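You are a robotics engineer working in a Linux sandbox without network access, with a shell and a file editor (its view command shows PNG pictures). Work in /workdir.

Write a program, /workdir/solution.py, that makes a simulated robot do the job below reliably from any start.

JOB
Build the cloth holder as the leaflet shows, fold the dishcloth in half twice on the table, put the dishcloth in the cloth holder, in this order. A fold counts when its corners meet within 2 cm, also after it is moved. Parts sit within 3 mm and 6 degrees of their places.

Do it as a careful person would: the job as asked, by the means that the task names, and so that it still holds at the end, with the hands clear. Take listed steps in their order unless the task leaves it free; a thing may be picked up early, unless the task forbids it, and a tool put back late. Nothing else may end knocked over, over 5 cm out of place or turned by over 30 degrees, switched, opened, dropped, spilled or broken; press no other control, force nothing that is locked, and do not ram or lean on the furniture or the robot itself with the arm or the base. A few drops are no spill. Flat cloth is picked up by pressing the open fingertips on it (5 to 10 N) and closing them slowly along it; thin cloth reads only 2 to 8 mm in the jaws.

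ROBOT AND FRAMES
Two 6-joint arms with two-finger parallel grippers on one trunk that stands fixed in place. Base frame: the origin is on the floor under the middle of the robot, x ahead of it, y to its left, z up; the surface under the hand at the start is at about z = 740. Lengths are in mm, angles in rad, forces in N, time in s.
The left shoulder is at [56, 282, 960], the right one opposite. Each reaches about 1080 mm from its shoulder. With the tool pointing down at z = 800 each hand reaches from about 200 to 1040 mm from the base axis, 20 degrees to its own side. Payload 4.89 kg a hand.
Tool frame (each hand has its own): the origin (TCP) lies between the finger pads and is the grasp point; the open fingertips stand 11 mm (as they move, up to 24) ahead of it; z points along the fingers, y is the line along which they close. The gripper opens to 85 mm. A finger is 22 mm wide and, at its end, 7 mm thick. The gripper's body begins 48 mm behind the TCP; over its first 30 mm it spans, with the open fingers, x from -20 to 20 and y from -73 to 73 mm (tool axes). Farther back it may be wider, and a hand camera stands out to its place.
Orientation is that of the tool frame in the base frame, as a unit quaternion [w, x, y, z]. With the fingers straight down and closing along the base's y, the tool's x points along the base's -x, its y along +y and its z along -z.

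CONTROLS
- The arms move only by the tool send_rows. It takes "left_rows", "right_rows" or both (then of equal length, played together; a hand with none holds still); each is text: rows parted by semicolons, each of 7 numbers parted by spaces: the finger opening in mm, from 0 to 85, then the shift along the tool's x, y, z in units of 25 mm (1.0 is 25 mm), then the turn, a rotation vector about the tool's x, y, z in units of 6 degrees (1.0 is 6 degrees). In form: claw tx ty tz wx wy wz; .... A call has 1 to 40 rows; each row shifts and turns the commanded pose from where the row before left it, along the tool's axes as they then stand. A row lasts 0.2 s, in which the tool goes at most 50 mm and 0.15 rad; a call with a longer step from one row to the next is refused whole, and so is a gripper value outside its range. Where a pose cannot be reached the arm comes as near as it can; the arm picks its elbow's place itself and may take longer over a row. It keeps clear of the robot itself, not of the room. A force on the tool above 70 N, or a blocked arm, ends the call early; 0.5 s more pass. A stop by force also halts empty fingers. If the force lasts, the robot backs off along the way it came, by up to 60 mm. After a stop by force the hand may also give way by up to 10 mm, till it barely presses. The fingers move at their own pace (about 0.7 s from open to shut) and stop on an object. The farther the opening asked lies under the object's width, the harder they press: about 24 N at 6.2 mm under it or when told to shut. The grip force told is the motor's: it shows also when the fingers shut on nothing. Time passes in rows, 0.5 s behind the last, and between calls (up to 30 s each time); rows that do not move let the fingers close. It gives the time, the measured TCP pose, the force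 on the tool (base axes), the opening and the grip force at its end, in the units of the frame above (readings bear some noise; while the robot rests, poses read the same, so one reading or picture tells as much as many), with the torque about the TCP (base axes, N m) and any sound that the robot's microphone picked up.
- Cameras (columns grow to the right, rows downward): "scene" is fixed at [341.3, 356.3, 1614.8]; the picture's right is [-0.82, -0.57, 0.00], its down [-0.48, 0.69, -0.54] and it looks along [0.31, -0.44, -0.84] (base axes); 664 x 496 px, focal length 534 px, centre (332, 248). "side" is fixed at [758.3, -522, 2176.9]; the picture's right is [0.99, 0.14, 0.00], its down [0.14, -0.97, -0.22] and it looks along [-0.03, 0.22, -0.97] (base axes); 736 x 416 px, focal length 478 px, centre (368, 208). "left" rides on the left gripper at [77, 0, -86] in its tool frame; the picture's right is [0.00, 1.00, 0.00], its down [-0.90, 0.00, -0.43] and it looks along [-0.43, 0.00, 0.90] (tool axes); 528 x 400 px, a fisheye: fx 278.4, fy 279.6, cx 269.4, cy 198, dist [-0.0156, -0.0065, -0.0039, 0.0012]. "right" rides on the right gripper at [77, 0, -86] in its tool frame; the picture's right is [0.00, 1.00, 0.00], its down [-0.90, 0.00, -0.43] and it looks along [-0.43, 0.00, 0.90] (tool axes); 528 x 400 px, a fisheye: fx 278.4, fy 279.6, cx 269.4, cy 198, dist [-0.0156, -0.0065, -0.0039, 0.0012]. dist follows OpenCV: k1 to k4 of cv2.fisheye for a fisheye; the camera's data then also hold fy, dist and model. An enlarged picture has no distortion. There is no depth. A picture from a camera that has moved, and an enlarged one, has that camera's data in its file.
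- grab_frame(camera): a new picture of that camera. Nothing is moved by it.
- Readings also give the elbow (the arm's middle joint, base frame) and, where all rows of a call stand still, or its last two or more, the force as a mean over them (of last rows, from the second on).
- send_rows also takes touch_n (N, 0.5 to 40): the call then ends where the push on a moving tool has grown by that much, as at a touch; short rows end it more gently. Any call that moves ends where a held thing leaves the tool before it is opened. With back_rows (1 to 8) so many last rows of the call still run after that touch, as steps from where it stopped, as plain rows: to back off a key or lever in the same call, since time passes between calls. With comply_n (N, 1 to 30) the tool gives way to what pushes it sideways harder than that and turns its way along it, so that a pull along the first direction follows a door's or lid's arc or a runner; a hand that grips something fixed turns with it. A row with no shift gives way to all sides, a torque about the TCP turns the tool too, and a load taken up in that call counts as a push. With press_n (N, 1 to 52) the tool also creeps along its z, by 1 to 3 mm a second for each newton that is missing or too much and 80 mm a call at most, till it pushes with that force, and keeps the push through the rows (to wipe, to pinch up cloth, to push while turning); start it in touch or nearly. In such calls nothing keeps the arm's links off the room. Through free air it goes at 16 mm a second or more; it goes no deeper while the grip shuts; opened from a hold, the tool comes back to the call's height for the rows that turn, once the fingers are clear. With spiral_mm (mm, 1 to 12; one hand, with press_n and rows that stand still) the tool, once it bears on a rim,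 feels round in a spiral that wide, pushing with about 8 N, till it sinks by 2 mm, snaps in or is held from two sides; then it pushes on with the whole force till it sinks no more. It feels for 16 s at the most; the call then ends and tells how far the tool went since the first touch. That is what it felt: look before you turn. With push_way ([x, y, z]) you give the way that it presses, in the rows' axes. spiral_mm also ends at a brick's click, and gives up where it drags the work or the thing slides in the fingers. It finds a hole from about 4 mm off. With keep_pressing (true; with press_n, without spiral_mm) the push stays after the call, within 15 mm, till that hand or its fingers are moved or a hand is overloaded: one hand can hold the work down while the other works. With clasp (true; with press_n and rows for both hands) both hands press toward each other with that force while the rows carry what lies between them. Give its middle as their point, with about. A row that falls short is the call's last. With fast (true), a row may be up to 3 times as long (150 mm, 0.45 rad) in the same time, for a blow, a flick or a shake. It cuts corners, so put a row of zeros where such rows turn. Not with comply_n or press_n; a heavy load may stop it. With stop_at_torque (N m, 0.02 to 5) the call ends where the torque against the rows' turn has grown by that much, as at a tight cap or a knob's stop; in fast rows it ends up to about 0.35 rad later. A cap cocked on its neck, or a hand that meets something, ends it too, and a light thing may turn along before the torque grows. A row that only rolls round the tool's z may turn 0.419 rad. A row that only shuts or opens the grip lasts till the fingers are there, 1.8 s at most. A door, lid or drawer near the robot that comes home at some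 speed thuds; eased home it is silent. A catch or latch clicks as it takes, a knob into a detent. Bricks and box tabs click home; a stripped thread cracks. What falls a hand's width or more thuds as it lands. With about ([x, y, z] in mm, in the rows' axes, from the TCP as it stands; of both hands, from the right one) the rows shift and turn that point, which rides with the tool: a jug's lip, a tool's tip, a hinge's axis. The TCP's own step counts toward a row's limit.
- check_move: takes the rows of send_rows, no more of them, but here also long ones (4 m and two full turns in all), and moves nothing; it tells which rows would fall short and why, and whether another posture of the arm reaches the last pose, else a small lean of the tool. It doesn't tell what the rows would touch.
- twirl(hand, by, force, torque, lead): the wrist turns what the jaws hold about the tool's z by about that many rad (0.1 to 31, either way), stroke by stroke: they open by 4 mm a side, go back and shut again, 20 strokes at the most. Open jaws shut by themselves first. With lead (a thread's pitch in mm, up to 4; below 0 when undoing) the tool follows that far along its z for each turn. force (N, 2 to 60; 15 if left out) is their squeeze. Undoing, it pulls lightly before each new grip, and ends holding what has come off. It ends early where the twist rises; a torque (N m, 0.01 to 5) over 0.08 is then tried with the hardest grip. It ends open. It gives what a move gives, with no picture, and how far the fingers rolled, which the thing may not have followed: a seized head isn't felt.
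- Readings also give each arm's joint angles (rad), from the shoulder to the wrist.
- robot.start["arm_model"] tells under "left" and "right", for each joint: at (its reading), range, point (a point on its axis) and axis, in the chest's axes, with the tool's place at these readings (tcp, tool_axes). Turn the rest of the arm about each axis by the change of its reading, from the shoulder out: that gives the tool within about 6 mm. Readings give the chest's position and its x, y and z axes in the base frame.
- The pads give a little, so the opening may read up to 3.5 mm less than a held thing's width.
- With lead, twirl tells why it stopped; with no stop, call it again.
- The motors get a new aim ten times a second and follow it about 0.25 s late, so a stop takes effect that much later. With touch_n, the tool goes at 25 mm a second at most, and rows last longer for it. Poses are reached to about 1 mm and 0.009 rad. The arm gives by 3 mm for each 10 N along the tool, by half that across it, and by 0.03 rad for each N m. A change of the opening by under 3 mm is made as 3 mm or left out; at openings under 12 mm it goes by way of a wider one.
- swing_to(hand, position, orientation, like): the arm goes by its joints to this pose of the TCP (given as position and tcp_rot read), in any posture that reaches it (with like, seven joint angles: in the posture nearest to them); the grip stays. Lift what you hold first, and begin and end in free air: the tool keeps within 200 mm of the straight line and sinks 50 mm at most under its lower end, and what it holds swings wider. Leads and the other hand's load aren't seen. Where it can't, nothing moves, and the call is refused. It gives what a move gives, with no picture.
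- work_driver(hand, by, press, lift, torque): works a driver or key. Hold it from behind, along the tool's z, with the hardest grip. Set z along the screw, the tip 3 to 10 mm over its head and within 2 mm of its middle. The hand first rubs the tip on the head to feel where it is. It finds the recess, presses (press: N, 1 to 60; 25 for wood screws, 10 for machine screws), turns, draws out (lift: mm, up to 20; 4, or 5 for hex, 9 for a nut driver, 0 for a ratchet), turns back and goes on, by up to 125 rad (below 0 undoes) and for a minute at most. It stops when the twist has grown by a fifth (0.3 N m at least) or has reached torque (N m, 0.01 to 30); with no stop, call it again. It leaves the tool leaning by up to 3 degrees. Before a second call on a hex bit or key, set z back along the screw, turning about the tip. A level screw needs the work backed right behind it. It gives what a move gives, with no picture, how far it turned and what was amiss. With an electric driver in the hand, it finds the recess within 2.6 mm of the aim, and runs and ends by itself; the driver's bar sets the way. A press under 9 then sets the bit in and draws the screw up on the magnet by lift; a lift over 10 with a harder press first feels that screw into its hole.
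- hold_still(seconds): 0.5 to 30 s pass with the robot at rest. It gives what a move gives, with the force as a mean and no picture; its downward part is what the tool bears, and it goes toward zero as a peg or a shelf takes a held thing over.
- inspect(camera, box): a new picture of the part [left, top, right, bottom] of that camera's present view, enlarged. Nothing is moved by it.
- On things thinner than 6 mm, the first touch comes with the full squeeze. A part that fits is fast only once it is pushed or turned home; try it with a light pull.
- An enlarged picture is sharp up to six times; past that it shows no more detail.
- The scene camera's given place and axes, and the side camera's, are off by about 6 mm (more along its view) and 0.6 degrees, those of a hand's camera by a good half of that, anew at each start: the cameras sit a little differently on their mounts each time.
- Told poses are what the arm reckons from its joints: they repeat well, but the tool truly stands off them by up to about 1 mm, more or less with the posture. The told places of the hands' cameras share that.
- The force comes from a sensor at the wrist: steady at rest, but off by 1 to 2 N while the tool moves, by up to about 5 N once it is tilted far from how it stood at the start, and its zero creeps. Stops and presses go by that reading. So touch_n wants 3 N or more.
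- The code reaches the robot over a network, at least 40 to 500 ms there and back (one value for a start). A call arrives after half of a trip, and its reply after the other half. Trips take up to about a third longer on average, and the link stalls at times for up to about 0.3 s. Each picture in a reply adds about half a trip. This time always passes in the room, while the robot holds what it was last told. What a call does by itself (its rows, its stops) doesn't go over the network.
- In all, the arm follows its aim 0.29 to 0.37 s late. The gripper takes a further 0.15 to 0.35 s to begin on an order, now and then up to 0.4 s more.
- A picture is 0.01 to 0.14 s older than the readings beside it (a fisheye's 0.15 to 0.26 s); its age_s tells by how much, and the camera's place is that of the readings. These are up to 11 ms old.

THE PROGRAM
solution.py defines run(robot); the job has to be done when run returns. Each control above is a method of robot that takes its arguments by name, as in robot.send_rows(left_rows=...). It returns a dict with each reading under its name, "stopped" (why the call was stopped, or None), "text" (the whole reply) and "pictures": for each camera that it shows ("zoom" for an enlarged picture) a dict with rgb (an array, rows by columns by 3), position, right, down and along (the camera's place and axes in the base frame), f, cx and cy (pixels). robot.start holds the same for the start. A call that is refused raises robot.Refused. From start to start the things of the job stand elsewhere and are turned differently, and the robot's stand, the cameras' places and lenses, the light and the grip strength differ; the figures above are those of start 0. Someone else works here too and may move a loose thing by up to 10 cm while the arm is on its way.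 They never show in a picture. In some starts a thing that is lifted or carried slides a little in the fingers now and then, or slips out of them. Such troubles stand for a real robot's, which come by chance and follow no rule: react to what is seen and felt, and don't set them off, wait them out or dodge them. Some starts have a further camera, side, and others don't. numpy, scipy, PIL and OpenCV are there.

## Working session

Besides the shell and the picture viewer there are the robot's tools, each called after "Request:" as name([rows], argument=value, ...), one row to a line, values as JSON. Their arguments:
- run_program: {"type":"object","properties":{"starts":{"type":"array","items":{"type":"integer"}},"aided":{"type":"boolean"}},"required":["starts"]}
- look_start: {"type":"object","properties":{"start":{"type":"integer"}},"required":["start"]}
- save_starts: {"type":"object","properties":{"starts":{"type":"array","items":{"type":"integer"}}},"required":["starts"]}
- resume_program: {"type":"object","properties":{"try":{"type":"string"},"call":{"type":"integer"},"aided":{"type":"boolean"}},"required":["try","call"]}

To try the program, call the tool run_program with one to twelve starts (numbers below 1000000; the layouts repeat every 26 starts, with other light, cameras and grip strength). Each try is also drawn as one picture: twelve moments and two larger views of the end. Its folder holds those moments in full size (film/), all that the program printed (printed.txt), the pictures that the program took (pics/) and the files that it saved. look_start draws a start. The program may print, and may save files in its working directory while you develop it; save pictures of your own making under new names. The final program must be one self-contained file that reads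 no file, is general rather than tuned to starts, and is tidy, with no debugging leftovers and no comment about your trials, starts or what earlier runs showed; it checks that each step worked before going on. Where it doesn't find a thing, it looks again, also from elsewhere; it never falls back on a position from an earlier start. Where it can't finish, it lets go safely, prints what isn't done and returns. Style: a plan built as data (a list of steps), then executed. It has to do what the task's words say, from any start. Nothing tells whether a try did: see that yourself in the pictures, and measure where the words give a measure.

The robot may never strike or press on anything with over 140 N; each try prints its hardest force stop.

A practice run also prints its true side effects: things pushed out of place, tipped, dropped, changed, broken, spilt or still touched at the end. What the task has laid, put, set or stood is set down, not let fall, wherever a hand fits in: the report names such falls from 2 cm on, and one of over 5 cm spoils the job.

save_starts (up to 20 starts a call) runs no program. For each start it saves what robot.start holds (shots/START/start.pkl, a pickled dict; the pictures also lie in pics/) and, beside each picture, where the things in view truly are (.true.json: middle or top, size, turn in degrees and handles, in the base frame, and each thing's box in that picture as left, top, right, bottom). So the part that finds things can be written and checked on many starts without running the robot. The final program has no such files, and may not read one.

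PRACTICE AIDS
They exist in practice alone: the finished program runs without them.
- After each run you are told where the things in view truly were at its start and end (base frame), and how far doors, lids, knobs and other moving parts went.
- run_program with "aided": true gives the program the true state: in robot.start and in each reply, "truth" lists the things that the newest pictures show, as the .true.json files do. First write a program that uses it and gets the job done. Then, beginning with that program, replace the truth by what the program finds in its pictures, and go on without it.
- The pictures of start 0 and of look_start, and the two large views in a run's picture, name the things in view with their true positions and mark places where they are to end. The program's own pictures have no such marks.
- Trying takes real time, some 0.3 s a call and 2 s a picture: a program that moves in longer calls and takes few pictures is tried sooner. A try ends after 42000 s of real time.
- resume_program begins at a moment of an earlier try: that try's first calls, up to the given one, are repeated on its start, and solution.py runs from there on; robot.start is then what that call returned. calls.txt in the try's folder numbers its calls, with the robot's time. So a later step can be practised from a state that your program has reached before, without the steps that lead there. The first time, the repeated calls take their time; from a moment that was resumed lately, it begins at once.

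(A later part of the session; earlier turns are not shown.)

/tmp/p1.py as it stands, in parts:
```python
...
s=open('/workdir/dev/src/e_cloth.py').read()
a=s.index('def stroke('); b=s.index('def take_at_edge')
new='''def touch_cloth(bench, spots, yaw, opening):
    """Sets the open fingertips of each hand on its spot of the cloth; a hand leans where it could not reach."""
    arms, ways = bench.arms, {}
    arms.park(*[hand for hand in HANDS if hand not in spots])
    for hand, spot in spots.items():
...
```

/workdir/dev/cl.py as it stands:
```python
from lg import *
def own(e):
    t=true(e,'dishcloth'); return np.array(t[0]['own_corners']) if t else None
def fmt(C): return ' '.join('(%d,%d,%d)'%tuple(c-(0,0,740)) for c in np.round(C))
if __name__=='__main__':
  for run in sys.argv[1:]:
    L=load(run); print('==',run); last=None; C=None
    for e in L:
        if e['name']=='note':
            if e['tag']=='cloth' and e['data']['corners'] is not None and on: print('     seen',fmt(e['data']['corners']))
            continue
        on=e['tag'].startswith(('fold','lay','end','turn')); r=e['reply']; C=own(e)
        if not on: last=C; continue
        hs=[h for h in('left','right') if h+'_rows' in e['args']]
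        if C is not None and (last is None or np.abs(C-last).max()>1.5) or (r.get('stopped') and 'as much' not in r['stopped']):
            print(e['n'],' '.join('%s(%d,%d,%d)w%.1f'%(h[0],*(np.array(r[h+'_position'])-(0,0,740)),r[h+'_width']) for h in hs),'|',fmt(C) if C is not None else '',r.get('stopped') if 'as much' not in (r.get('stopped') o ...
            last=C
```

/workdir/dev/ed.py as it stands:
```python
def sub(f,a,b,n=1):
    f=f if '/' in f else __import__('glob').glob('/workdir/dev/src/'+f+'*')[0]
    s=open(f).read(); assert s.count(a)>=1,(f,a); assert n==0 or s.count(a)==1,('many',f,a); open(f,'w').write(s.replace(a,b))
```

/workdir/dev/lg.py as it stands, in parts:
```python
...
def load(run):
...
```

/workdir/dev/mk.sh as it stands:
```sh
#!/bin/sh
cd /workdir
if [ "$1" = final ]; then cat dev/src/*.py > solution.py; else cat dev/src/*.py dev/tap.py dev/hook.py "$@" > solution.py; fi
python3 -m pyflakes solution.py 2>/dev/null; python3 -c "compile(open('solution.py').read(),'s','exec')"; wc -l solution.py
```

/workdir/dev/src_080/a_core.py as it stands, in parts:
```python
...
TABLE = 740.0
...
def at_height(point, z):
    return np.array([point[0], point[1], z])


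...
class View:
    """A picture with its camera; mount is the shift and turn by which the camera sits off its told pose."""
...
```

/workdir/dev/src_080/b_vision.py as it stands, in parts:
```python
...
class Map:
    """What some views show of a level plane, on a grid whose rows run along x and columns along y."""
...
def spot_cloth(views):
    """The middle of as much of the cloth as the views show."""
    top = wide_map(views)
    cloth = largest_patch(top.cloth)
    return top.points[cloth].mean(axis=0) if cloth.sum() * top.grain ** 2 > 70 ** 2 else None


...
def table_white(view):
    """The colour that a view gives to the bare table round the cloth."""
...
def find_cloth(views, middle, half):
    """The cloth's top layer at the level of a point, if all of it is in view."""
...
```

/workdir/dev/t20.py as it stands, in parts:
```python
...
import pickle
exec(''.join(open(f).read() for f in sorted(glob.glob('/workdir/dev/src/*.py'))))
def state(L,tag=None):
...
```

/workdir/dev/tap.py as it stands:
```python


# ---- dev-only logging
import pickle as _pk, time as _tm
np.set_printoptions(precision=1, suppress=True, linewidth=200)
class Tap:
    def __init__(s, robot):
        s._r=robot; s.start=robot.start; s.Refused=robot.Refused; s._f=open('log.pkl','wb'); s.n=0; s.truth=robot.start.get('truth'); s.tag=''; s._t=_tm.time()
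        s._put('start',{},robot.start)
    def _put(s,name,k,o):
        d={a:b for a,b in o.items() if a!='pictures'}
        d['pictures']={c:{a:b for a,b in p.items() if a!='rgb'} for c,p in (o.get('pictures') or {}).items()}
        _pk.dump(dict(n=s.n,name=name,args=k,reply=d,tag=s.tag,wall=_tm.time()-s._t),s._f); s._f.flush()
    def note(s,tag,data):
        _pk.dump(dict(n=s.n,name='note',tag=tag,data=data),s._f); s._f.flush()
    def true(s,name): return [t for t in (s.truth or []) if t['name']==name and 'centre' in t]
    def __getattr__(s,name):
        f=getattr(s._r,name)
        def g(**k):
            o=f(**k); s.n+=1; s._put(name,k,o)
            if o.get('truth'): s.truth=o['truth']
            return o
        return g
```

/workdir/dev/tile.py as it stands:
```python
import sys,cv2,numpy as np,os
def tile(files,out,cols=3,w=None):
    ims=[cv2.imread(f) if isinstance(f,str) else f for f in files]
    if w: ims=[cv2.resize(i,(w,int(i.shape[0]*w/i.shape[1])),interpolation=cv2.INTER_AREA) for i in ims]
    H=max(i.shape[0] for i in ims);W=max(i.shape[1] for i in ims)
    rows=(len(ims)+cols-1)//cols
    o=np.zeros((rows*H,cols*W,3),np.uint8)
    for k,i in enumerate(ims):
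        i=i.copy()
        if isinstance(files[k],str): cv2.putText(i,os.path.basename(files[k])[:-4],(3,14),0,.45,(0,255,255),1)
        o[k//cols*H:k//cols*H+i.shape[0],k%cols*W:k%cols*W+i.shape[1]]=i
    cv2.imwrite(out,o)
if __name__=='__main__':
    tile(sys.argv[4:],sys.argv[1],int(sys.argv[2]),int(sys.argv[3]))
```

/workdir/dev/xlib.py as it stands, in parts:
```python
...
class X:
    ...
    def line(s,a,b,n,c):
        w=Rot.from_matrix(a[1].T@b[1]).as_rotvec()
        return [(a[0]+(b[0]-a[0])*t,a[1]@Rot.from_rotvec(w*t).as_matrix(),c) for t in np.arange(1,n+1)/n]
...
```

Request:
resume_program(try="081_start1171", call=255, aided=true)

```text
start 1171: the program ran to its end; ended at 815 s after 129 calls; force stops 0; side effects: none; picture: runs/087_start1171/film.png
truly, at the start (base frame, mm): cloth holder middle [753.0, 256.0, 754.0], turned -85.0 degrees; corner post middle [588.0, -252.0, 784.0], turned -92.0 degrees; corner post middle [648.0, -254.0, 784.0], turned -92.0 degrees; corner post middle [708.0, -256.0, 784.0], turned -92.0 degrees; corner post middle [768.0, -258.0, 784.0], turned -92.0 degrees; holder rail middle [672.0, -425.0, 757.0], turned -92.0 degrees; holder rail middle [674.0, -370.0, 757.0], turned -92.0 degrees; holder rail middle [676.0, -315.0, 757.0], turned -92.0 degrees; dishcloth middle [706.0, -31.0, 743.0], its own corners [[551.0, 127.0, 743.0], [548.0, -175.0, 745.0], [852.0, -183.0, 743.0], [854.0, 119.0, 743.0]], 100% lying open; table top [895.0, -40.0, 740.0], turned 90.0 degrees; cloth holder top [753.0, 256.0, 754.0], turned -85.0 degrees; rail board middle [675.0, -340.0, 750.0], turned -92.0 degrees
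truly, at the end (base frame, mm): cloth holder middle [727.0, 293.0, 754.0], turned -90.0 degrees; corner post middle [831.0, 397.0, 788.0], turned -91.0 degrees; corner post middle [818.0, 193.0, 785.0], turned -15.0 degrees; corner post middle [623.0, 397.0, 788.0], turned -90.0 degrees; corner post middle [844.0, 190.0, 788.0], turned -84.0 degrees; holder rail middle [672.0, -425.0, 757.0], turned -92.0 degrees; holder rail middle [674.0, -370.0, 757.0], turned -92.0 degrees; holder rail middle [676.0, -315.0, 757.0], turned -92.0 degrees; dishcloth middle [706.0, -30.0, 743.0], its own corners [[552.0, 127.0, 743.0], [548.0, -173.0, 745.0], [852.0, -182.0, 743.0], [852.0, 120.0, 743.0]], 100% lying open; table top [895.0, -40.0, 740.0], turned 90.0 degrees; cloth holder top [727.0, 293.0, 754.0], turned -90.0 degrees; cloth holder leaflet middle [1005.0, -75.0, 873.0], turned -90.0 degrees
set post: a move was stopped in row 5 (right hand): the held thing left the tool; the commanded pose is now the measured one
set post: a move was stopped in row 6 (left hand): the held thing left the tool; the commanded pose is now the measured one
set post: no post stands in the socket
Not done: set post
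wall 324
```

```bash
cd /workdir/dev && ./mk.sh && cat f11.py f12.py f14.py | cut -c1-220
```

```text
1606 solution.py
from lg import *
from cl import own
X=[]
for run in sorted(sum((glob.glob('/workdir/runs/'+a+'_*') for a in sys.argv[1:]),[])):
    try: L=load(run)
    except Exception: continue
    R=[e for e in L if e['name']=='send_rows' and e['tag'].startswith('fold the')]
    i=[k for k,e in enumerate(R) if e['args'].get('press_n')==7]
    if not i or own(R[0]) is None: continue
    i=i[-1]; b,p,mid,m,o,c=[own(R[k]) for k in range(i-1,i+5)]
    row=[]
    for h,n,f in (('left',0,3),('right',1,2)):
        P,A=pose(R[i],h); T0=P+24*A[:,2]; P,A=pose(R[i+2],h); T=P+24*A[:,2]
        row+=[R[i+2]['reply'][h+'_width'],(b[f]-T0)[0],*(mid-b)[n,:2],*(T-c[n])[:2],*(c[f]-T)[:2],*(c[f]-c[n])[:2]]
    X.append(row); print(run[-4:],' | '.join(['w%4.1f in%3.0f drag(%3.0f,%3.0f) aim(%3.0f,%3.0f) flap(%3.0f,%3.0f) res(%3.0f,%3.0f)']*2)%tuple(row))
print(np.mean(X,0)); print(np.std(X,0))
from lg import *
from cl import own
from scipy.spatial.transform import Rotation as Ro
G={}
for run in sorted(sum((glob.glob('/workdir/runs/'+a+'_*') for a in sys.argv[1:]),[])):
    try: L=load(run)
    except Exception: continue
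    R=[e for e in L if e['name']!='note']
    def first(tag):
        for e in R:
            if e['tag'].startswith(tag) and own(e) is not None: return own(e)
    a,f,b,c=first('turn its end'),first('turn its cor'),first('lay it'),first('take the')
    if any(x is None for x in (a,f,b,c)): continue
    tw=0
    for k,e in enumerate(R):
        if e['tag'].startswith('turn its cor') and e['args'].get('press_n')==4:
            tw+=Ro.from_matrix(pose(e,'right')[1]@pose(R[k-1],'right')[1].T).as_rotvec()[2]
    k=[k for k,e in enumerate(R) if e['tag'].startswith('lay it') and 'left_rows' in e['args'] and e['reply']['left_width']<20][0]
    g=own(R[k-4])
    rel=lambda C,s=1:(s*(C[[0,2,1]]-C[3]))[:,:2].ravel()
    d=lambda C:max(np.hypot(*(p-q)[:2]) for p in C for q in C)
    row=np.hstack([(a[3]-a[0])[:2],(a[2]-a[1])[:2],rel(f,-1),rel(b),rel(g),rel(c),d(f),d(b),d(g),d(c)])
    G.setdefault(np.sign(tw),[]).append((run[-13:],row))
F='L(%3.0f,%3.0f) R(%3.0f,%3.0f)'+' | b(%3.0f,%3.0f) 3(%3.0f,%3.0f) t(%3.0f,%3.0f)'*4+' max %2.0f %2.0f %2.0f %2.0f'
for s,rows in G.items():
    print('turn',s)
    for n,r in rows: print(n[:3]+n[-5:],F%tuple(r))
    print('mean    ',F%tuple(np.mean([r for n,r in rows],0)));print('sd      ',F%tuple(np.std([r for n,r in rows],0)))
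from lg import *
from cl import own
X=[]
for run in sorted(sum((glob.glob('/workdir/runs/'+a+'_*') for a in sys.argv[1:]),[])):
    try: L=load(run)
    except Exception: continue
    R=[e for e in L if e['name']=='send_rows' and e['tag'].startswith('fold it in')]
    K=[(k,h) for k,e in enumerate(R) for h in('left','right') if h+'_rows' in e['args'] and e['args'][h+'_rows'].startswith('35.0')]
    if not K or own(R[0]) is None: continue
    i,h=K[-1]
    j=[k for k in range(i,len(R)) if R[k]['args'].get(h+'_rows','').startswith('15.0')][0]
    s=[e['data']['corners'] for e in L if e['name']=='note' and e['tag']=='cloth' and e['n']<R[i]['n']][-1]
    b,g,m,c=own(R[i-4]),own(R[i]),own(R[j-1]),own(R[j+1])
    P,A=pose(R[i],h); T0=P+24*A[:,2]; P,A=pose(R[j-1],h); T=P+24*A[:,2]
    # own corners: 0,3 are one end, 1,2 the other
    near=(0,3) if b[0,0]<b[1,0] else (1,2); far=(1,2) if near==(0,3) else (0,3)
    tw=np.degrees(np.arctan2(*(s[3]-s[0])[1::-1]))
    row=[R[i]['reply'][h+'_width'],R[j-1]['reply'][h+'_width'],R[i]['reply'][h+'_finger_force'],tw,*(s[0]-b[near[1]])[:2],*(s[3]-b[far[1]])[:2],*(b[near[0]]-T0)[:2],*(g[near[0]]-T0),*(c-b)[far[1],:2],*(m[near[0]]-T)[:2],
    X.append(row); print(run[-13:-10],run[-4:],h[0],'w%4.1f %4.1f F%2.0f tw%4.1f seeN(%3.0f,%3.0f) seeF(%3.0f,%3.0f) pre(%3.0f,%3.0f) grip(%3.0f,%3.0f,%3.0f) drag(%3.0f,%3.0f) held(%3.0f,%3.0f) flap(%3.0f,%3.0f) res(%3.0
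X=np.array(X); print(X.mean(0)); print(X.std(0))
print(np.round(np.corrcoef(X.T)[-2:]*10))
```

Request:
run_program(starts=[1171,1183,1193,1185,1189,1174], aided=true)

```text
start 1171: the program ran to its end; ended at 736 s after 338 calls; force stops 0; side effects: none; picture: runs/088_start1171/film.png
truly, at the start (base frame, mm): cloth holder middle [753.0, 256.0, 754.0], turned -85.0 degrees; corner post middle [588.0, -252.0, 784.0], turned -92.0 degrees; corner post middle [648.0, -254.0, 784.0], turned -92.0 degrees; corner post middle [708.0, -256.0, 784.0], turned -92.0 degrees; corner post middle [768.0, -258.0, 784.0], turned -92.0 degrees; holder rail middle [672.0, -425.0, 757.0], turned -92.0 degrees; holder rail middle [674.0, -370.0, 757.0], turned -92.0 degrees; holder rail middle [676.0, -315.0, 757.0], turned -92.0 degrees; dishcloth middle [706.0, -31.0, 743.0], its own corners [[551.0, 127.0, 743.0], [548.0, -175.0, 745.0], [852.0, -183.0, 743.0], [854.0, 119.0, 743.0]], 100% lying open; table top [895.0, -40.0, 740.0], turned 90.0 degrees; cloth holder top [753.0, 256.0, 754.0], turned -85.0 degrees; rail board middle [675.0, -340.0, 750.0], turned -92.0 degrees
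truly, at the end (base frame, mm): cloth holder middle [732.0, 289.0, 754.0], turned -90.0 degrees; corner post middle [837.0, 392.0, 788.0], turned -92.0 degrees; corner post middle [628.0, 394.0, 788.0], turned -98.0 degrees; corner post middle [835.0, 185.0, 788.0], turned -93.0 degrees; corner post middle [627.0, 186.0, 788.0], turned -92.0 degrees; holder rail middle [836.0, 289.0, 815.0], turned 179.0 degrees; holder rail middle [731.0, 185.0, 801.0], turned -90.0 degrees; holder rail middle [732.0, 393.0, 801.0], turned -91.0 degrees; dishcloth middle [733.0, 282.0, 770.0], its own corners [[657.0, 226.0, 757.0], [657.0, 224.0, 774.0], [646.0, 222.0, 767.0], [652.0, 222.0, 762.0]], 26% lying open; table top [895.0, -40.0, 740.0], turned 90.0 degrees; cloth holder top [732.0, 289.0, 754.0], turned -90.0 degrees; red t-shirt middle [795.0, 666.0, 742.0], its own corners (two of the hem, then the upper outer ends) [[628.0, 435.0, 742.0], [961.0, 435.0, 742.0], [1047.0, 781.0, 743.0], [543.0, 781.0, 743.0]], the middle of its top edge [795.0, 869.0, 742.0], 100% lying open
put on the left rail: the rail was moved
wall 991

start 1183: the program ran to its end; ended at 755 s after 353 calls; force stops 0; side effects: none; picture: runs/088_start1183/film.png
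truly, at the start (base frame, mm): cloth holder middle [835.0, 134.0, 754.0], turned -100.0 degrees; corner post middle [705.0, -305.0, 784.0], turned -90.0 degrees; corner post middle [765.0, -305.0, 784.0], turned -90.0 degrees; corner post middle [825.0, -305.0, 784.0], turned -90.0 degrees; corner post middle [885.0, -305.0, 784.0], turned -90.0 degrees; holder rail middle [783.0, -560.0, 747.0], turned 80.0 degrees; holder rail middle [728.0, -423.0, 757.0], turned -100.0 degrees; holder rail middle [795.0, -365.0, 757.0], turned -90.0 degrees; dishcloth middle [806.0, -80.0, 748.0], its own corners [[669.0, 81.0, 743.0], [649.0, -222.0, 745.0], [953.0, -230.0, 743.0], [953.0, 61.0, 756.0]], 100% lying open; table top [995.0, -90.0, 740.0], turned 90.0 degrees; cloth holder top [835.0, 134.0, 754.0], turned -100.0 degrees; rail board middle [795.0, -390.0, 750.0], turned -90.0 degrees
truly, at the end (base frame, mm): cloth holder middle [755.0, 237.0, 754.0], turned -88.0 degrees; corner post middle [855.0, 345.0, 788.0], turned -90.0 degrees; corner post middle [647.0, 336.0, 788.0], turned -90.0 degrees; corner post middle [863.0, 137.0, 788.0], turned -90.0 degrees; corner post middle [656.0, 129.0, 788.0], turned -90.0 degrees; holder rail middle [858.0, 241.0, 815.0], turned 2.0 degrees; holder rail middle [760.0, 133.0, 801.0], turned -88.0 degrees; holder rail middle [751.0, 341.0, 801.0], turned -88.0 degrees; dishcloth middle [757.0, 230.0, 771.0], its own corners [[687.0, 169.0, 757.0], [687.0, 169.0, 776.0], [676.0, 169.0, 766.0], [680.0, 165.0, 763.0]], 25% lying open; table top [995.0, -90.0, 740.0], turned 90.0 degrees; cloth holder top [755.0, 237.0, 754.0], turned -88.0 degrees
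wall 1128

start 1193: the program ran to its end; ended at 706 s after 321 calls; force stops 0; side effects: none; picture: runs/088_start1193/film.png
truly, at the start (base frame, mm): cloth holder middle [680.0, 167.0, 754.0], turned -72.0 degrees; corner post middle [555.0, -255.0, 784.0], turned -90.0 degrees; corner post middle [615.0, -255.0, 784.0], turned -90.0 degrees; corner post middle [675.0, -255.0, 784.0], turned -90.0 degrees; corner post middle [735.0, -255.0, 784.0], turned -90.0 degrees; holder rail middle [584.0, -484.0, 747.0], turned -89.0 degrees; holder rail middle [645.0, -370.0, 757.0], turned -90.0 degrees; holder rail middle [645.0, -315.0, 757.0], turned -90.0 degrees; dishcloth middle [656.0, -30.0, 748.0], its own corners [[508.0, 126.0, 743.0], [498.0, -170.0, 745.0], [800.0, -181.0, 743.0], [799.0, 114.0, 775.0]], 100% lying open; table top [845.0, -40.0, 740.0], turned 90.0 degrees; cloth holder top [680.0, 167.0, 754.0], turned -72.0 degrees; rail board middle [645.0, -340.0, 750.0], turned -90.0 degrees; red t-shirt middle [745.0, 666.0, 742.0], its own corners (two of the hem, then the upper outer ends) [[578.0, 435.0, 742.0], [911.0, 435.0, 742.0], [997.0, 781.0, 743.0], [493.0, 781.0, 743.0]], the middle of its top edge [745.0, 869.0, 742.0], 100% lying open; cloth holder leaflet middle [1020.0, 103.0, 873.0], turned -72.0 degrees
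truly, at the end (base frame, mm): cloth holder middle [672.0, 288.0, 754.0], turned -93.0 degrees; corner post middle [781.0, 387.0, 788.0], turned -75.0 degrees; corner post middle [573.0, 397.0, 788.0], turned -90.0 degrees; corner post middle [771.0, 180.0, 788.0], turned -72.0 degrees; corner post middle [563.0, 190.0, 788.0], turned -89.0 degrees; holder rail middle [776.0, 284.0, 815.0], turned 177.0 degrees; holder rail middle [667.0, 185.0, 801.0], turned -93.0 degrees; holder rail middle [677.0, 392.0, 801.0], turned -93.0 degrees; dishcloth middle [670.0, 282.0, 772.0], its own corners [[588.0, 233.0, 757.0], [593.0, 229.0, 774.0], [580.0, 233.0, 767.0], [584.0, 234.0, 762.0]], 25% lying open; table top [845.0, -40.0, 740.0], turned 90.0 degrees; cloth holder top [672.0, 288.0, 754.0], turned -93.0 degrees; red t-shirt middle [745.0, 666.0, 742.0], its own corners (two of the hem, then the upper outer ends) [[578.0, 435.0, 742.0], [911.0, 435.0, 742.0], [997.0, 781.0, 743.0], [493.0, 781.0, 743.0]], the middle of its top edge [745.0, 869.0, 742.0], 100% lying open
wall 1043

start 1185: the program ran to its end; ended at 861 s after 341 calls; force stops 0; side effects: none; picture: runs/088_start1185/film.png
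truly, at the start (base frame, mm): cloth holder middle [780.0, 251.0, 754.0], turned -94.0 degrees; corner post middle [655.0, -305.0, 784.0], turned -90.0 degrees; corner post middle [715.0, -305.0, 784.0], turned -90.0 degrees; corner post middle [775.0, -305.0, 784.0], turned -90.0 degrees; corner post middle [835.0, -305.0, 784.0], turned -90.0 degrees; holder rail middle [688.0, -530.0, 747.0], turned -99.0 degrees; holder rail middle [745.0, -420.0, 757.0], turned -90.0 degrees; holder rail middle [779.0, -357.0, 757.0], turned -97.0 degrees; dishcloth middle [756.0, -81.0, 743.0], its own corners [[601.0, 78.0, 743.0], [598.0, -224.0, 745.0], [902.0, -233.0, 743.0], [904.0, 69.0, 743.0]], 100% lying open; table top [945.0, -90.0, 740.0], turned 90.0 degrees; cloth holder top [780.0, 251.0, 754.0], turned -94.0 degrees; rail board middle [745.0, -390.0, 750.0], turned -90.0 degrees
truly, at the end (base frame, mm): cloth holder middle [761.0, 245.0, 754.0], turned -88.0 degrees; corner post middle [862.0, 352.0, 788.0], turned -90.0 degrees; corner post middle [654.0, 346.0, 788.0], turned -90.0 degrees; corner post middle [868.0, 144.0, 788.0], turned -90.0 degrees; corner post middle [660.0, 139.0, 788.0], turned -90.0 degrees; holder rail middle [865.0, 248.0, 815.0], turned -178.0 degrees; holder rail middle [763.0, 141.0, 801.0], turned -89.0 degrees; holder rail middle [758.0, 349.0, 801.0], turned -88.0 degrees; dishcloth middle [763.0, 237.0, 772.0], its own corners [[690.0, 183.0, 757.0], [691.0, 177.0, 774.0], [679.0, 173.0, 767.0], [684.0, 175.0, 761.0]], 26% lying open; table top [945.0, -90.0, 740.0], turned 90.0 degrees; cloth holder top [761.0, 245.0, 754.0], turned -88.0 degrees
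put on the right rail: a move was stopped in row 7 (right hand): the held thing left the tool; the commanded pose is now the measured one
wall 1064

start 1189: the program ran to its end; ended at 865 s after 365 calls; force stops 0; side effects: none; picture: runs/088_start1189/film.png
truly, at the start (base frame, mm): cloth holder middle [827.0, 192.0, 754.0], turned -56.0 degrees; corner post middle [687.0, -307.0, 784.0], turned -95.0 degrees; corner post middle [747.0, -313.0, 784.0], turned -95.0 degrees; corner post middle [807.0, -318.0, 784.0], turned -95.0 degrees; corner post middle [867.0, -323.0, 784.0], turned -95.0 degrees; holder rail middle [729.0, -557.0, 753.0], turned -123.0 degrees; holder rail middle [767.0, -430.0, 757.0], turned -95.0 degrees; holder rail middle [647.0, -262.0, 756.0], turned 2.0 degrees; dishcloth middle [805.0, -80.0, 745.0], its own corners [[657.0, 80.0, 743.0], [655.0, -219.0, 759.0], [952.0, -231.0, 743.0], [947.0, 72.0, 743.0]], 100% lying open; table top [995.0, -90.0, 740.0], turned 90.0 degrees; cloth holder top [827.0, 192.0, 754.0], turned -56.0 degrees; rail board middle [770.0, -400.0, 750.0], turned -95.0 degrees
truly, at the end (base frame, mm): cloth holder middle [755.0, 232.0, 754.0], turned -88.0 degrees; corner post middle [855.0, 340.0, 788.0], turned -97.0 degrees; corner post middle [647.0, 332.0, 788.0], turned -97.0 degrees; corner post middle [863.0, 133.0, 788.0], turned -99.0 degrees; corner post middle [655.0, 124.0, 788.0], turned -100.0 degrees; holder rail middle [859.0, 237.0, 815.0], turned -178.0 degrees; holder rail middle [759.0, 128.0, 801.0], turned -88.0 degrees; holder rail middle [751.0, 336.0, 801.0], turned 92.0 degrees; dishcloth middle [757.0, 225.0, 771.0], its own corners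 [[683.0, 167.0, 757.0], [683.0, 164.0, 774.0], [671.0, 165.0, 767.0], [677.0, 168.0, 762.0]], 25% lying open; table top [995.0, -90.0, 740.0], turned 90.0 degrees; cloth holder top [755.0, 232.0, 754.0], turned -88.0 degrees
wall 1391

start 1174: the program ran to its end; ended at 737 s after 313 calls; force stops 0; side effects: none; picture: runs/088_start1174/film.png
truly, at the start (base frame, mm): cloth holder middle [653.0, 244.0, 754.0], turned -92.0 degrees; corner post middle [505.0, -255.0, 784.0], turned -90.0 degrees; corner post middle [565.0, -255.0, 784.0], turned -90.0 degrees; corner post middle [625.0, -255.0, 784.0], turned -90.0 degrees; corner post middle [685.0, -255.0, 784.0], turned -90.0 degrees; holder rail middle [598.0, -509.0, 747.0], turned 73.0 degrees; holder rail middle [595.0, -370.0, 757.0], turned -90.0 degrees; holder rail middle [538.0, -298.0, 757.0], turned 91.0 degrees; dishcloth middle [606.0, -31.0, 743.0], its own corners [[451.0, 127.0, 743.0], [448.0, -175.0, 745.0], [752.0, -183.0, 743.0], [754.0, 119.0, 745.0]], 100% lying open; table top [795.0, -40.0, 740.0], turned 90.0 degrees; cloth holder top [653.0, 244.0, 754.0], turned -92.0 degrees; rail board middle [595.0, -340.0, 750.0], turned -90.0 degrees; cloth holder leaflet middle [948.0, 35.0, 873.0], turned -88.0 degrees
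truly, at the end (base frame, mm): cloth holder middle [631.0, 288.0, 754.0], turned -88.0 degrees; corner post middle [732.0, 395.0, 788.0], turned -91.0 degrees; corner post middle [524.0, 389.0, 788.0], turned -90.0 degrees; corner post middle [738.0, 187.0, 788.0], turned -91.0 degrees; corner post middle [530.0, 181.0, 788.0], turned -91.0 degrees; holder rail middle [735.0, 291.0, 815.0], turned 2.0 degrees; holder rail middle [634.0, 184.0, 801.0], turned -89.0 degrees; holder rail middle [627.0, 392.0, 801.0], turned 92.0 degrees; dishcloth middle [629.0, 283.0, 771.0], its own corners [[550.0, 227.0, 757.0], [557.0, 222.0, 774.0], [541.0, 224.0, 767.0], [547.0, 227.0, 762.0]], 26% lying open; table top [795.0, -40.0, 740.0], turned 90.0 degrees; cloth holder top [631.0, 288.0, 754.0], turned -88.0 degrees; red t-shirt middle [695.0, 666.0, 742.0], its own corners (two of the hem, then the upper outer ends) [[528.0, 435.0, 742.0], [861.0, 435.0, 742.0], [947.0, 781.0, 743.0], [443.0, 781.0, 743.0]], the middle of its top edge [695.0, 869.0, 742.0], 100% lying open; rail board middle [595.0, -340.0, 750.0], turned -90.0 degrees
wall 1065
```

```bash
cd /workdir/dev && python f12.py 088 075 | cut -c1-230; python f14.py 088 | cut -c1-250; python f11.py 088
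```

```text
turn -1.0
075t1001 L(  1,  2) R( -6, 12) | b(  2, -0) 3( -2, -0) t(  8,  9) | b(  3, -1) 3( -2,  0) t(  7, 10) | b(  3, -1) 3( -3,  0) t(  7,  9) | b(  9,  2) 3( -5, -1) t(  5,  3) max 13 13 13 14
075t1004 L(  2,  0) R( -6, 10) | b( -0, -1) 3(  1, -2) t( 13,  6) | b(  1, -2) 3(  0, -1) t( 13,  6) | b(  2, -2) 3( -1, -1) t( 11,  5) | b(  5, -2) 3( -3, -2) t( 10, -2) max 15 15 13 13
075t1005 L(  4,  3) R( -8, 12) | b(  2, -4) 3( -0, -2) t(  7,  8) | b(  4, -5) 3(  0, -1) t(  8,  9) | b(  4, -5) 3(  0, -1) t(  8,  8) | b( 13, -4) 3( -1, -3) t(  6,  3) max 13 15 14 14
075t1007 L(  4,  4) R( -8, 11) | b(  4, -2) 3( -4,  4) t( 10, 10) | b(  5, -3) 3( -3,  4) t( 12, 11) | b(  5, -5) 3( -3,  3) t( 11,  9) | b( 13, -4) 3( -1,  0) t( 11,  3) max 15 17 15 15
075t1010 L(  0,  0) R( -6, 12) | b( -0,  1) 3( -1, -2) t(  9,  6) | b(  1,  0) 3( -1, -1) t( 10,  7) | b(  1, -1) 3( -2, -1) t(  9,  6) | b(  8,  1) 3( -3, -2) t(  9,  0) max 13 14 13 12
075t1011 L(  2,  1) R( -3, 12) | b(  1, -1) 3( -0, -0) t( 10,  7) | b(  3, -3) 3( -1,  0) t( 10,  7) | b(  3, -3) 3( -1,  1) t( 10,  7) | b(  8,  0) 3( -3,  0) t(  8,  0) max 12 13 13 11
075t1020 L(  3,  2) R( -1, 10) | b(  2, -3) 3( -1,  1) t( 12,  5) | b(  3, -3) 3( -1,  1) t( 12,  5) | b(  3, -4) 3( -2,  1) t( 11,  3) | b(  9, -2) 3( -2,  1) t( 11, -1) max 14 14 13 13
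075t1131 L(  1,  3) R(-10, 13) | b(  3, -0) 3(  7,  4) t(  9, 18) | b(  4, -1) 3(  7,  4) t(  8, 20) | b(  5, -1) 3(  7,  4) t(  9, 19) | b( 13, -2) 3(  8,  2) t( 10, 16) max 20 22 21 19
088t1171 L(  1,  0) R( -2, 10) | b( -0, -0) 3( -1, -0) t(  9,  8) | b(  1, -1) 3( -3,  1) t(  8,  7) | b(  2, -1) 3( -2,  1) t(  9,  6) | b(  5,  4) 3( -6,  0) t(  5,  2) max 13 13 12 12
088t1174 L(  3, -2) R(  0,  8) | b( -2, -2) 3( -4, -3) t( 11,  2) | b( -1, -2) 3( -4, -2) t( 12,  1) | b(  1, -1) 3( -3, -1) t( 11, -1) | b(  3,  0) 3( -6, -3) t( 10, -5) max 16 16 14 16
088t1183 L(  1,  0) R( -4, 11) | b( -0, -0) 3( -3,  4) t(  7, 10) | b(  0, -1) 3( -3,  3) t(  8,  9) | b(  2, -1) 3( -2,  4) t(  9,  8) | b(  7,  4) 3( -4,  4) t(  7,  4) max 12 13 12 11
088t1185 L( -5, -1) R( -6,  9) | b( -2,  6) 3( -4, -0) t(  7,  9) | b( -1,  5) 3( -3,  0) t(  7,  9) | b(  0,  6) 3( -4,  1) t(  7,  9) | b(  6,  8) 3( -5, -2) t(  7,  2) max 14 13 14 15
088t1189 L(  3, -2) R(  2, 11) | b( -1, -2) 3( -5, -1) t(  7,  2) | b( -1, -4) 3( -5, -3) t(  7,  1) | b(  0, -4) 3( -5, -3) t(  7,  0) | b(  6, -1) 3( -6, -3) t(  6, -4) max 12 13 12 12
088t1193 L(  4, -1) R(  1,  9) | b( -1, -2) 3( -2, -1) t( 11,  2) | b(  0, -3) 3( -3, -1) t( 11,  1) | b(  0, -3) 3( -4, -1) t(  9,  0) | b(  4, -1) 3( -4, -1) t(  9, -5) max 13 14 13 14
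mean     L(  2,  1) R( -4, 11) | b(  1, -1) 3( -1,  0) t(  9,  7) | b(  2, -2) 3( -2,  0) t( 10,  7) | b(  2, -2) 3( -2,  0) t(  9,  6) | b(  8,  0) 3( -3, -1) t(  8,  1) max 14 14 14 14
sd       L(  2,  2) R(  4,  1) | b(  2,  2) 3(  3,  2) t(  2,  4) | b(  2,  2) 3(  3,  2) t(  2,  5) | b(  2,  3) 3(  3,  2) t(  1,  5) | b(  3,  3) 3(  3,  2) t(  2,  5) max  2  2  2  2
088 1171 l w 4.5  4.5 F30 tw 4.9 seeN( -2,  0) seeF(  1,  3) pre(-27, 71) grip(-26, 67, -3) drag(  0,  2) held(  6, 61) flap( 13, 71) res( -9, -8)
088 1174 l w 4.3  4.3 F36 tw 4.8 seeN( -2, -1) seeF(  0,  5) pre(-26, 75) grip(-26, 70, -4) drag( -1,  1) held(  4, 63) flap( 10, 74) res(-11, -2)
088 1183 r w 4.8  4.8 F23 tw 6.3 seeN( -2,  1) seeF(  1,  2) pre(-29, 71) grip(-28, 66, -3) drag(  0,  2) held(  7, 63) flap( 11, 71) res( -7,-10)
088 1185 r w 4.8  4.3 F25 tw 5.3 seeN( -2,  1) seeF(  2,  3) pre(-25, 67) grip(-24, 62, -2) drag( -1,  1) held(  8, 62) flap( 12, 69) res( -7, -9)
088 1189 r w 5.2  4.8 F26 tw 4.6 seeN(  1,  1) seeF(  1,  3) pre(-29, 75) grip(-26, 65,  8) drag( -1,  1) held( 11, 64) flap( 15, 75) res( -7, -2)
088 1193 l w 4.3  4.3 F39 tw 4.7 seeN( -3,  0) seeF( -1,  3) pre(-28, 76) grip(-27, 71, -3) drag(  0,  1) held(  5, 60) flap( 13, 76) res(-11, -2)
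[  4.7   4.5  29.8   5.1  -1.5   0.5   0.6   3.  -27.3  72.6 -26.1  67.   -1.4  -0.5   1.3   6.9  62.   12.4  72.5  -8.7  -5.5]
[0.3 0.2 5.9 0.6 1.1 0.7 0.8 1.  1.4 3.2 1.1 3.1 4.2 0.5 0.5 2.  1.2 1.6 2.4 1.8 3.5]
[[  9.   7. -10.   5.   5.   9.   9.  -7.  -2.  -6.   3.  -9.   5.  -2.   3.   8.   6.   1.  -6.  10.  -6.]
 [ -2.  -2.   7.  -8.   4.  -5.  -7.   7.  -1.   9.  -0.   6.   3.  -3.  -7.  -0.  -1.   4.   9.  -6.  10.]]
1171 w 4.0 in 14 drag( 17,  1) aim( 32,-23) flap(-31, 23) res(  1,  0) | w 6.0 in 14 drag( 20,  0) aim( 54, 42) flap(-56,-32) res( -2, 10)
1174 w 4.0 in 14 drag( 19,  2) aim( 31,-26) flap(-28, 24) res(  3, -2) | w 5.6 in 11 drag( 21,  1) aim( 54, 41) flap(-54,-33) res(  0,  8)
1183 w 6.1 in 13 drag( 19,  1) aim( 31,-24) flap(-30, 24) res(  1,  0) | w 6.1 in 13 drag( 21,  0) aim( 55, 40) flap(-59,-29) res( -4, 11)
1185 w 4.3 in 16 drag( 13, -1) aim( 32,-23) flap(-37, 22) res( -5, -1) | w 6.0 in 15 drag( 24,  0) aim( 53, 41) flap(-59,-32) res( -6,  9)
1189 w 5.5 in 14 drag( 17,  0) aim( 32,-23) flap(-29, 21) res(  3, -2) | w 4.4 in 11 drag( 21, -1) aim( 55, 40) flap(-53,-29) res(  2, 11)
1193 w 5.5 in 14 drag( 19,  1) aim( 32,-24) flap(-28, 23) res(  4, -1) | w 5.5 in 13 drag( 19,  1) aim( 53, 40) flap(-52,-31) res(  1,  9)
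[  4.9  14.1  17.3   0.7  31.6 -23.9 -30.5  22.9   1.2  -1.    5.6  13.   21.    0.2  54.   40.7 -55.5 -31.   -1.5   9.7]
[0.8 1.  2.1 0.9 0.6 0.9 3.1 1.  3.  0.8 0.6 1.3 1.5 0.7 0.8 0.7 2.4 1.5 2.8 1.1]
```

```bash
cd /workdir/dev && ls ../runs/081_start1183/pics/*.png | tail -16 | xargs -n1 basename | tr '\n' ' '; python tile.py /tmp/a.png 4 340 $(ls ../runs/081_start1183/pics/*.png | tail -8) $(ls ../runs/081_start1193/pics/*.png | tail -8)
```

```text
310_zoom.png 321_zoom.png 328_left.png 329_right.png 336_zoom.png 343_zoom.png 345_zoom.png 353_zoom.png 364_zoom.png 372_zoom.png 379_zoom.png 384_zoom.png 387_zoom.png 394_zoom.png 397_zoom.png 409_zoom.png 
```

View /tmp/a.png

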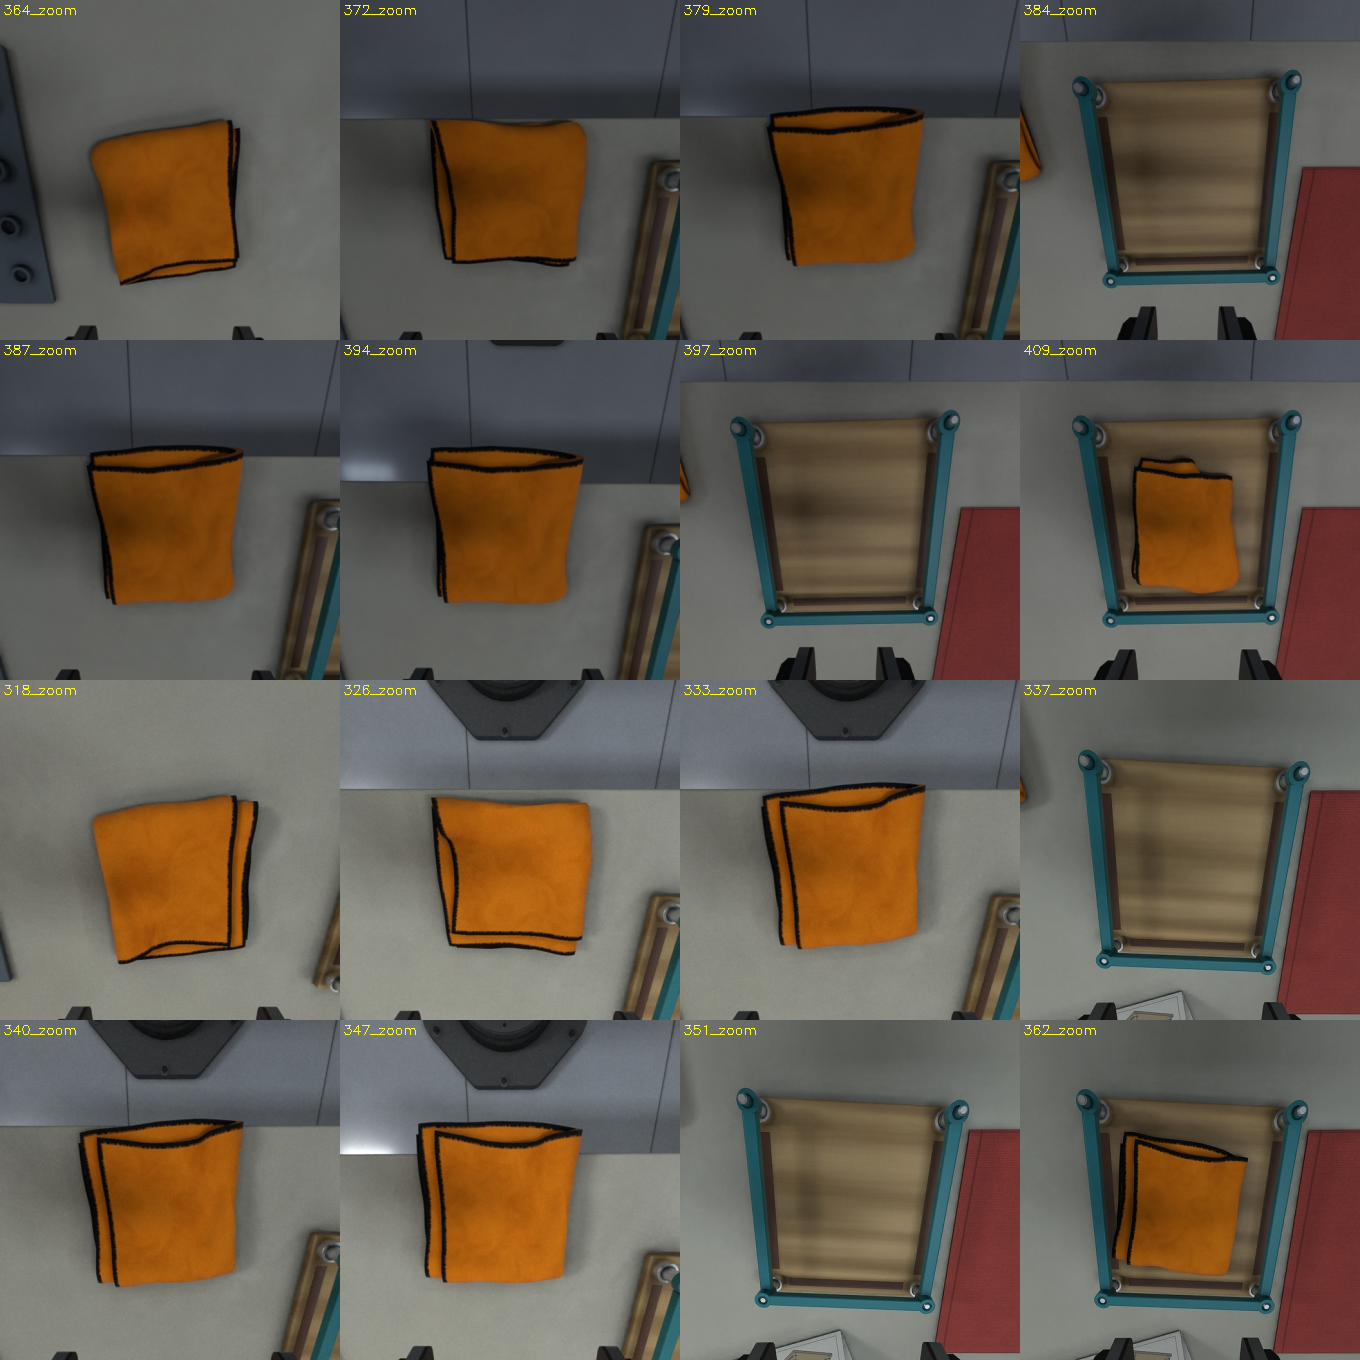

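```bash
cd /workdir/dev && python tile.py /tmp/a.png 4 340 $(ls ../runs/081_start1193/pics/*.png | tail -16 | head -8); python cl.py 075_start1005 | tail -11 | cut -c1-200;  python cl.py 088_start1183 | tail -11 | cut -c1-200; python cl.py 088_start1174 | tail -11 | cut -c1-200
```

```text
108 r(671,-80,26)w80.8 | (603,-170,3) (607,-156,21) (599,-166,14) (599,-165,8) 
     seen (595,-11,25) (607,-160,25) (752,-146,25) (734,-7,25)
     seen (596,-11,25) (607,-160,25) (753,-146,25) (736,-7,25)
122 r(647,-84,29)w70.3 | (573,-170,-1) (577,-157,19) (569,-166,10) (569,-165,4) 
     seen (575,-11,25) (577,-160,25) (723,-157,25) (716,-18,25)
133 l(587,-121,30)w9.2 | (584,-167,14) (593,-157,40) (583,-166,30) (582,-165,25) 
134 l(793,163,220)w8.8 | (791,119,206) (799,129,230) (791,119,221) (790,120,216) 
135 l(683,162,47)w9.2 | (689,116,27) (689,128,56) (679,117,46) (678,119,41) 
136 l(698,163,59)w49.6 | (687,119,21) (682,125,50) (674,120,38) (675,122,32) 
137 l(648,161,92)w49.6 | (685,119,17) (678,126,33) (671,120,26) (672,123,21) 
     seen (684,259,37) (676,125,37) (829,118,37) (828,260,37)
321 r(672,-34,27)w79.6 | (603,-122,3) (611,-112,22) (599,-118,14) (602,-121,9) 
     seen (592,37,25) (609,-115,25) (753,-99,25) (738,41,25)
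     seen (592,37,25) (608,-115,25) (753,-99,25) (737,40,25)
334 r(646,-38,30)w70.8 | (571,-123,-2) (578,-113,20) (567,-118,10) (569,-122,5) 
     seen (574,37,25) (576,-116,25) (721,-115,25) (719,26,25)
345 l(588,-78,30)w10.1 | (578,-115,8) (596,-111,41) (579,-116,30) (579,-120,21) 
346 l(796,213,220)w9.7 | (787,180,197) (807,182,231) (791,174,222) (794,170,215) 
347 l(689,206,47)w10.1 | (688,168,23) (698,173,57) (682,168,47) (685,162,36) 
348 l(703,207,60)w50.0 | (687,169,21) (691,168,48) (678,169,39) (682,164,31) 
349 l(653,204,91)w49.6 | (687,169,17) (687,169,36) (676,169,26) (680,165,23) 
     seen (685,303,37) (685,165,37) (835,168,37) (828,311,37)
     seen (387,84,25) (413,-70,25) (553,-47,25) (531,92,25)
294 r(443,7,30)w70.4 | (365,-69,-9) (376,-69,18) (361,-69,3) (365,-67,-2) 
     seen (371,85,25) (375,-71,25) (517,-69,25) (518,72,25)
303 l(395,-32,15)w66.1 | (367,-69,-11) (375,-69,17) (361,-69,2) (365,-68,-3) 
304 l(387,-32,29)w66.1 | (362,-70,4) (375,-69,23) (359,-69,15) (362,-68,10) 
305 l(387,-32,29)w9.2 | (379,-66,21) (390,-66,44) (375,-69,43) (378,-68,33) 
306 l(673,263,221)w9.2 | (666,229,212) (678,231,235) (662,226,234) (666,228,225) 
307 l(565,258,46)w9.2 | (558,225,37) (569,226,61) (554,222,59) (557,223,50) 
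308 l(579,259,60)w50.4 | (556,225,34) (564,220,54) (547,223,51) (552,224,43) 
309 l(529,258,91)w50.4 | (550,227,17) (557,222,34) (541,224,27) (547,227,22) 
     seen (562,359,37) (556,219,37) (702,212,37) (710,356,37)
```

View /tmp/a.png

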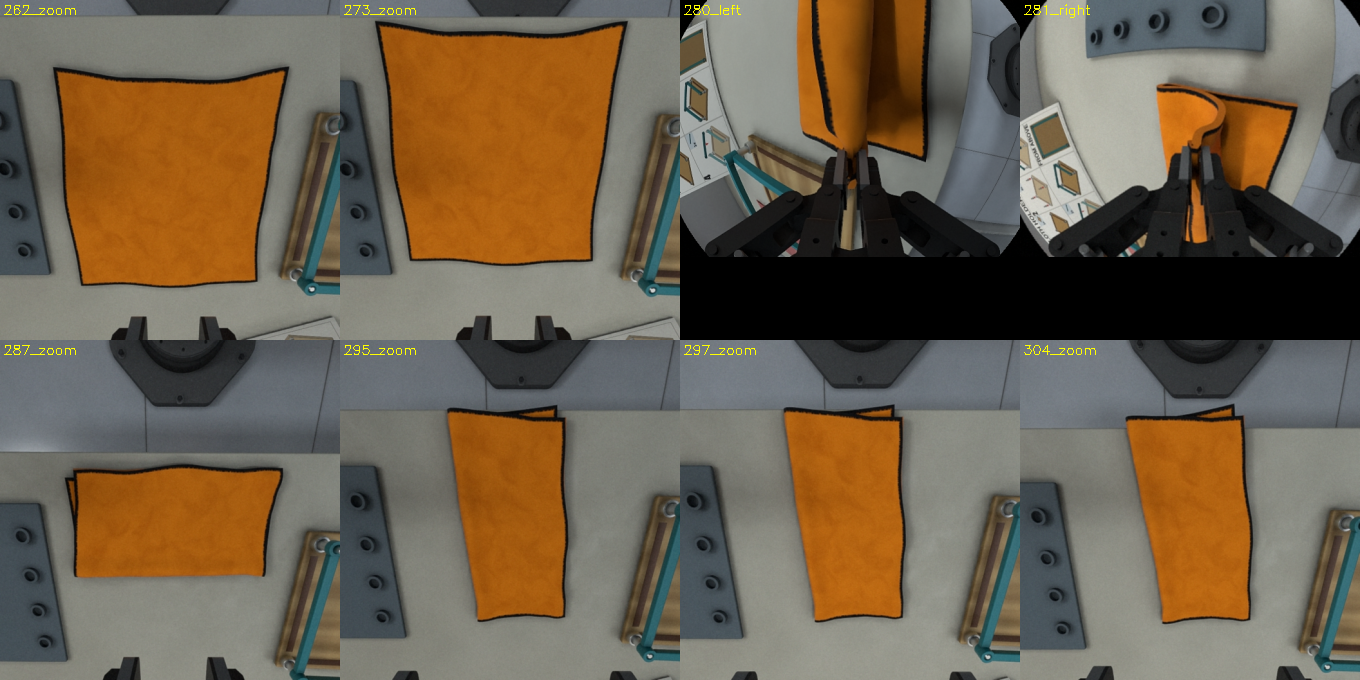

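```bash
cd /workdir/dev && cat > f16.py <<'E'
from lg import *
import json
exec(''.join(open(f).read() for f in sorted(glob.glob('/workdir/dev/src/*.py'))))
from tile import tile
ims=[]
for run in sorted(glob.glob('/workdir/runs/08[01]_*')):
    F=sorted(glob.glob(run+'/pics/*.png'),key=lambda f:int(os.path.basename(f).split('_')[0]))
    k=[i for i,f in enumerate(F) if f.endswith('right.png') and int(os.path.basename(f)[:3])>100]
    if not k: continue
    f=F[k[-1]+1]; j=json.load(open(f[:-4]+'.json')); j['rgb']=cv2.imread(f)[...,::-1].copy()
    v=View(j,np.zeros(6)); v=View(j,np.zeros(6),table_white(v)); m=spot_cloth([v]); s=find_cloth([v],at_height(m,TABLE+10),280)
    t=Map([v],s.corners[1],32,0.4); im=np.uint8(np.clip(t.rgb*1.2,0,255))[...,::-1].copy()
    cv2.putText(im,run[-4:],(3,14),0,.45,(0,255,255),1); cv2.line(im,(5,25),(30,25),(0,255,255),1); ims.append(im)
tile(ims,'/tmp/a.png',8)
E
python f16.py
```

```text
(no output)
```

View /tmp/a.png

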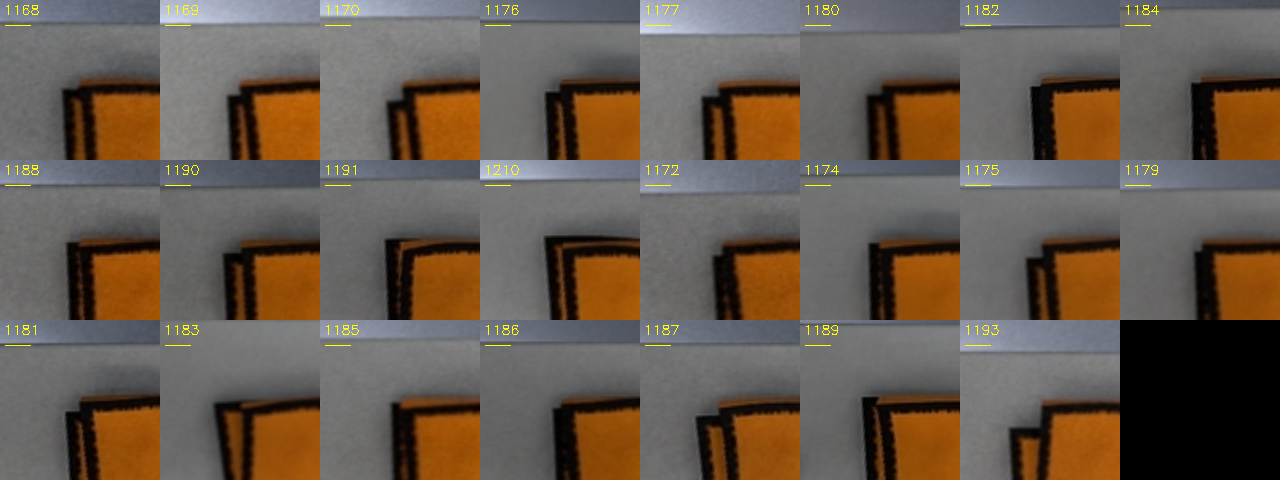

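```bash
cd /workdir/dev && python - <<'E'
from ed import sub
sub('e_','(56, 39, 17)','(59, 39, 17)')
sub('e_','(-36, -75, 9)','(-37, -75, 9)')
E
./mk.sh final && awk 'length>120' ../solution.py | wc -l
```

```text
1558 solution.py
0
```

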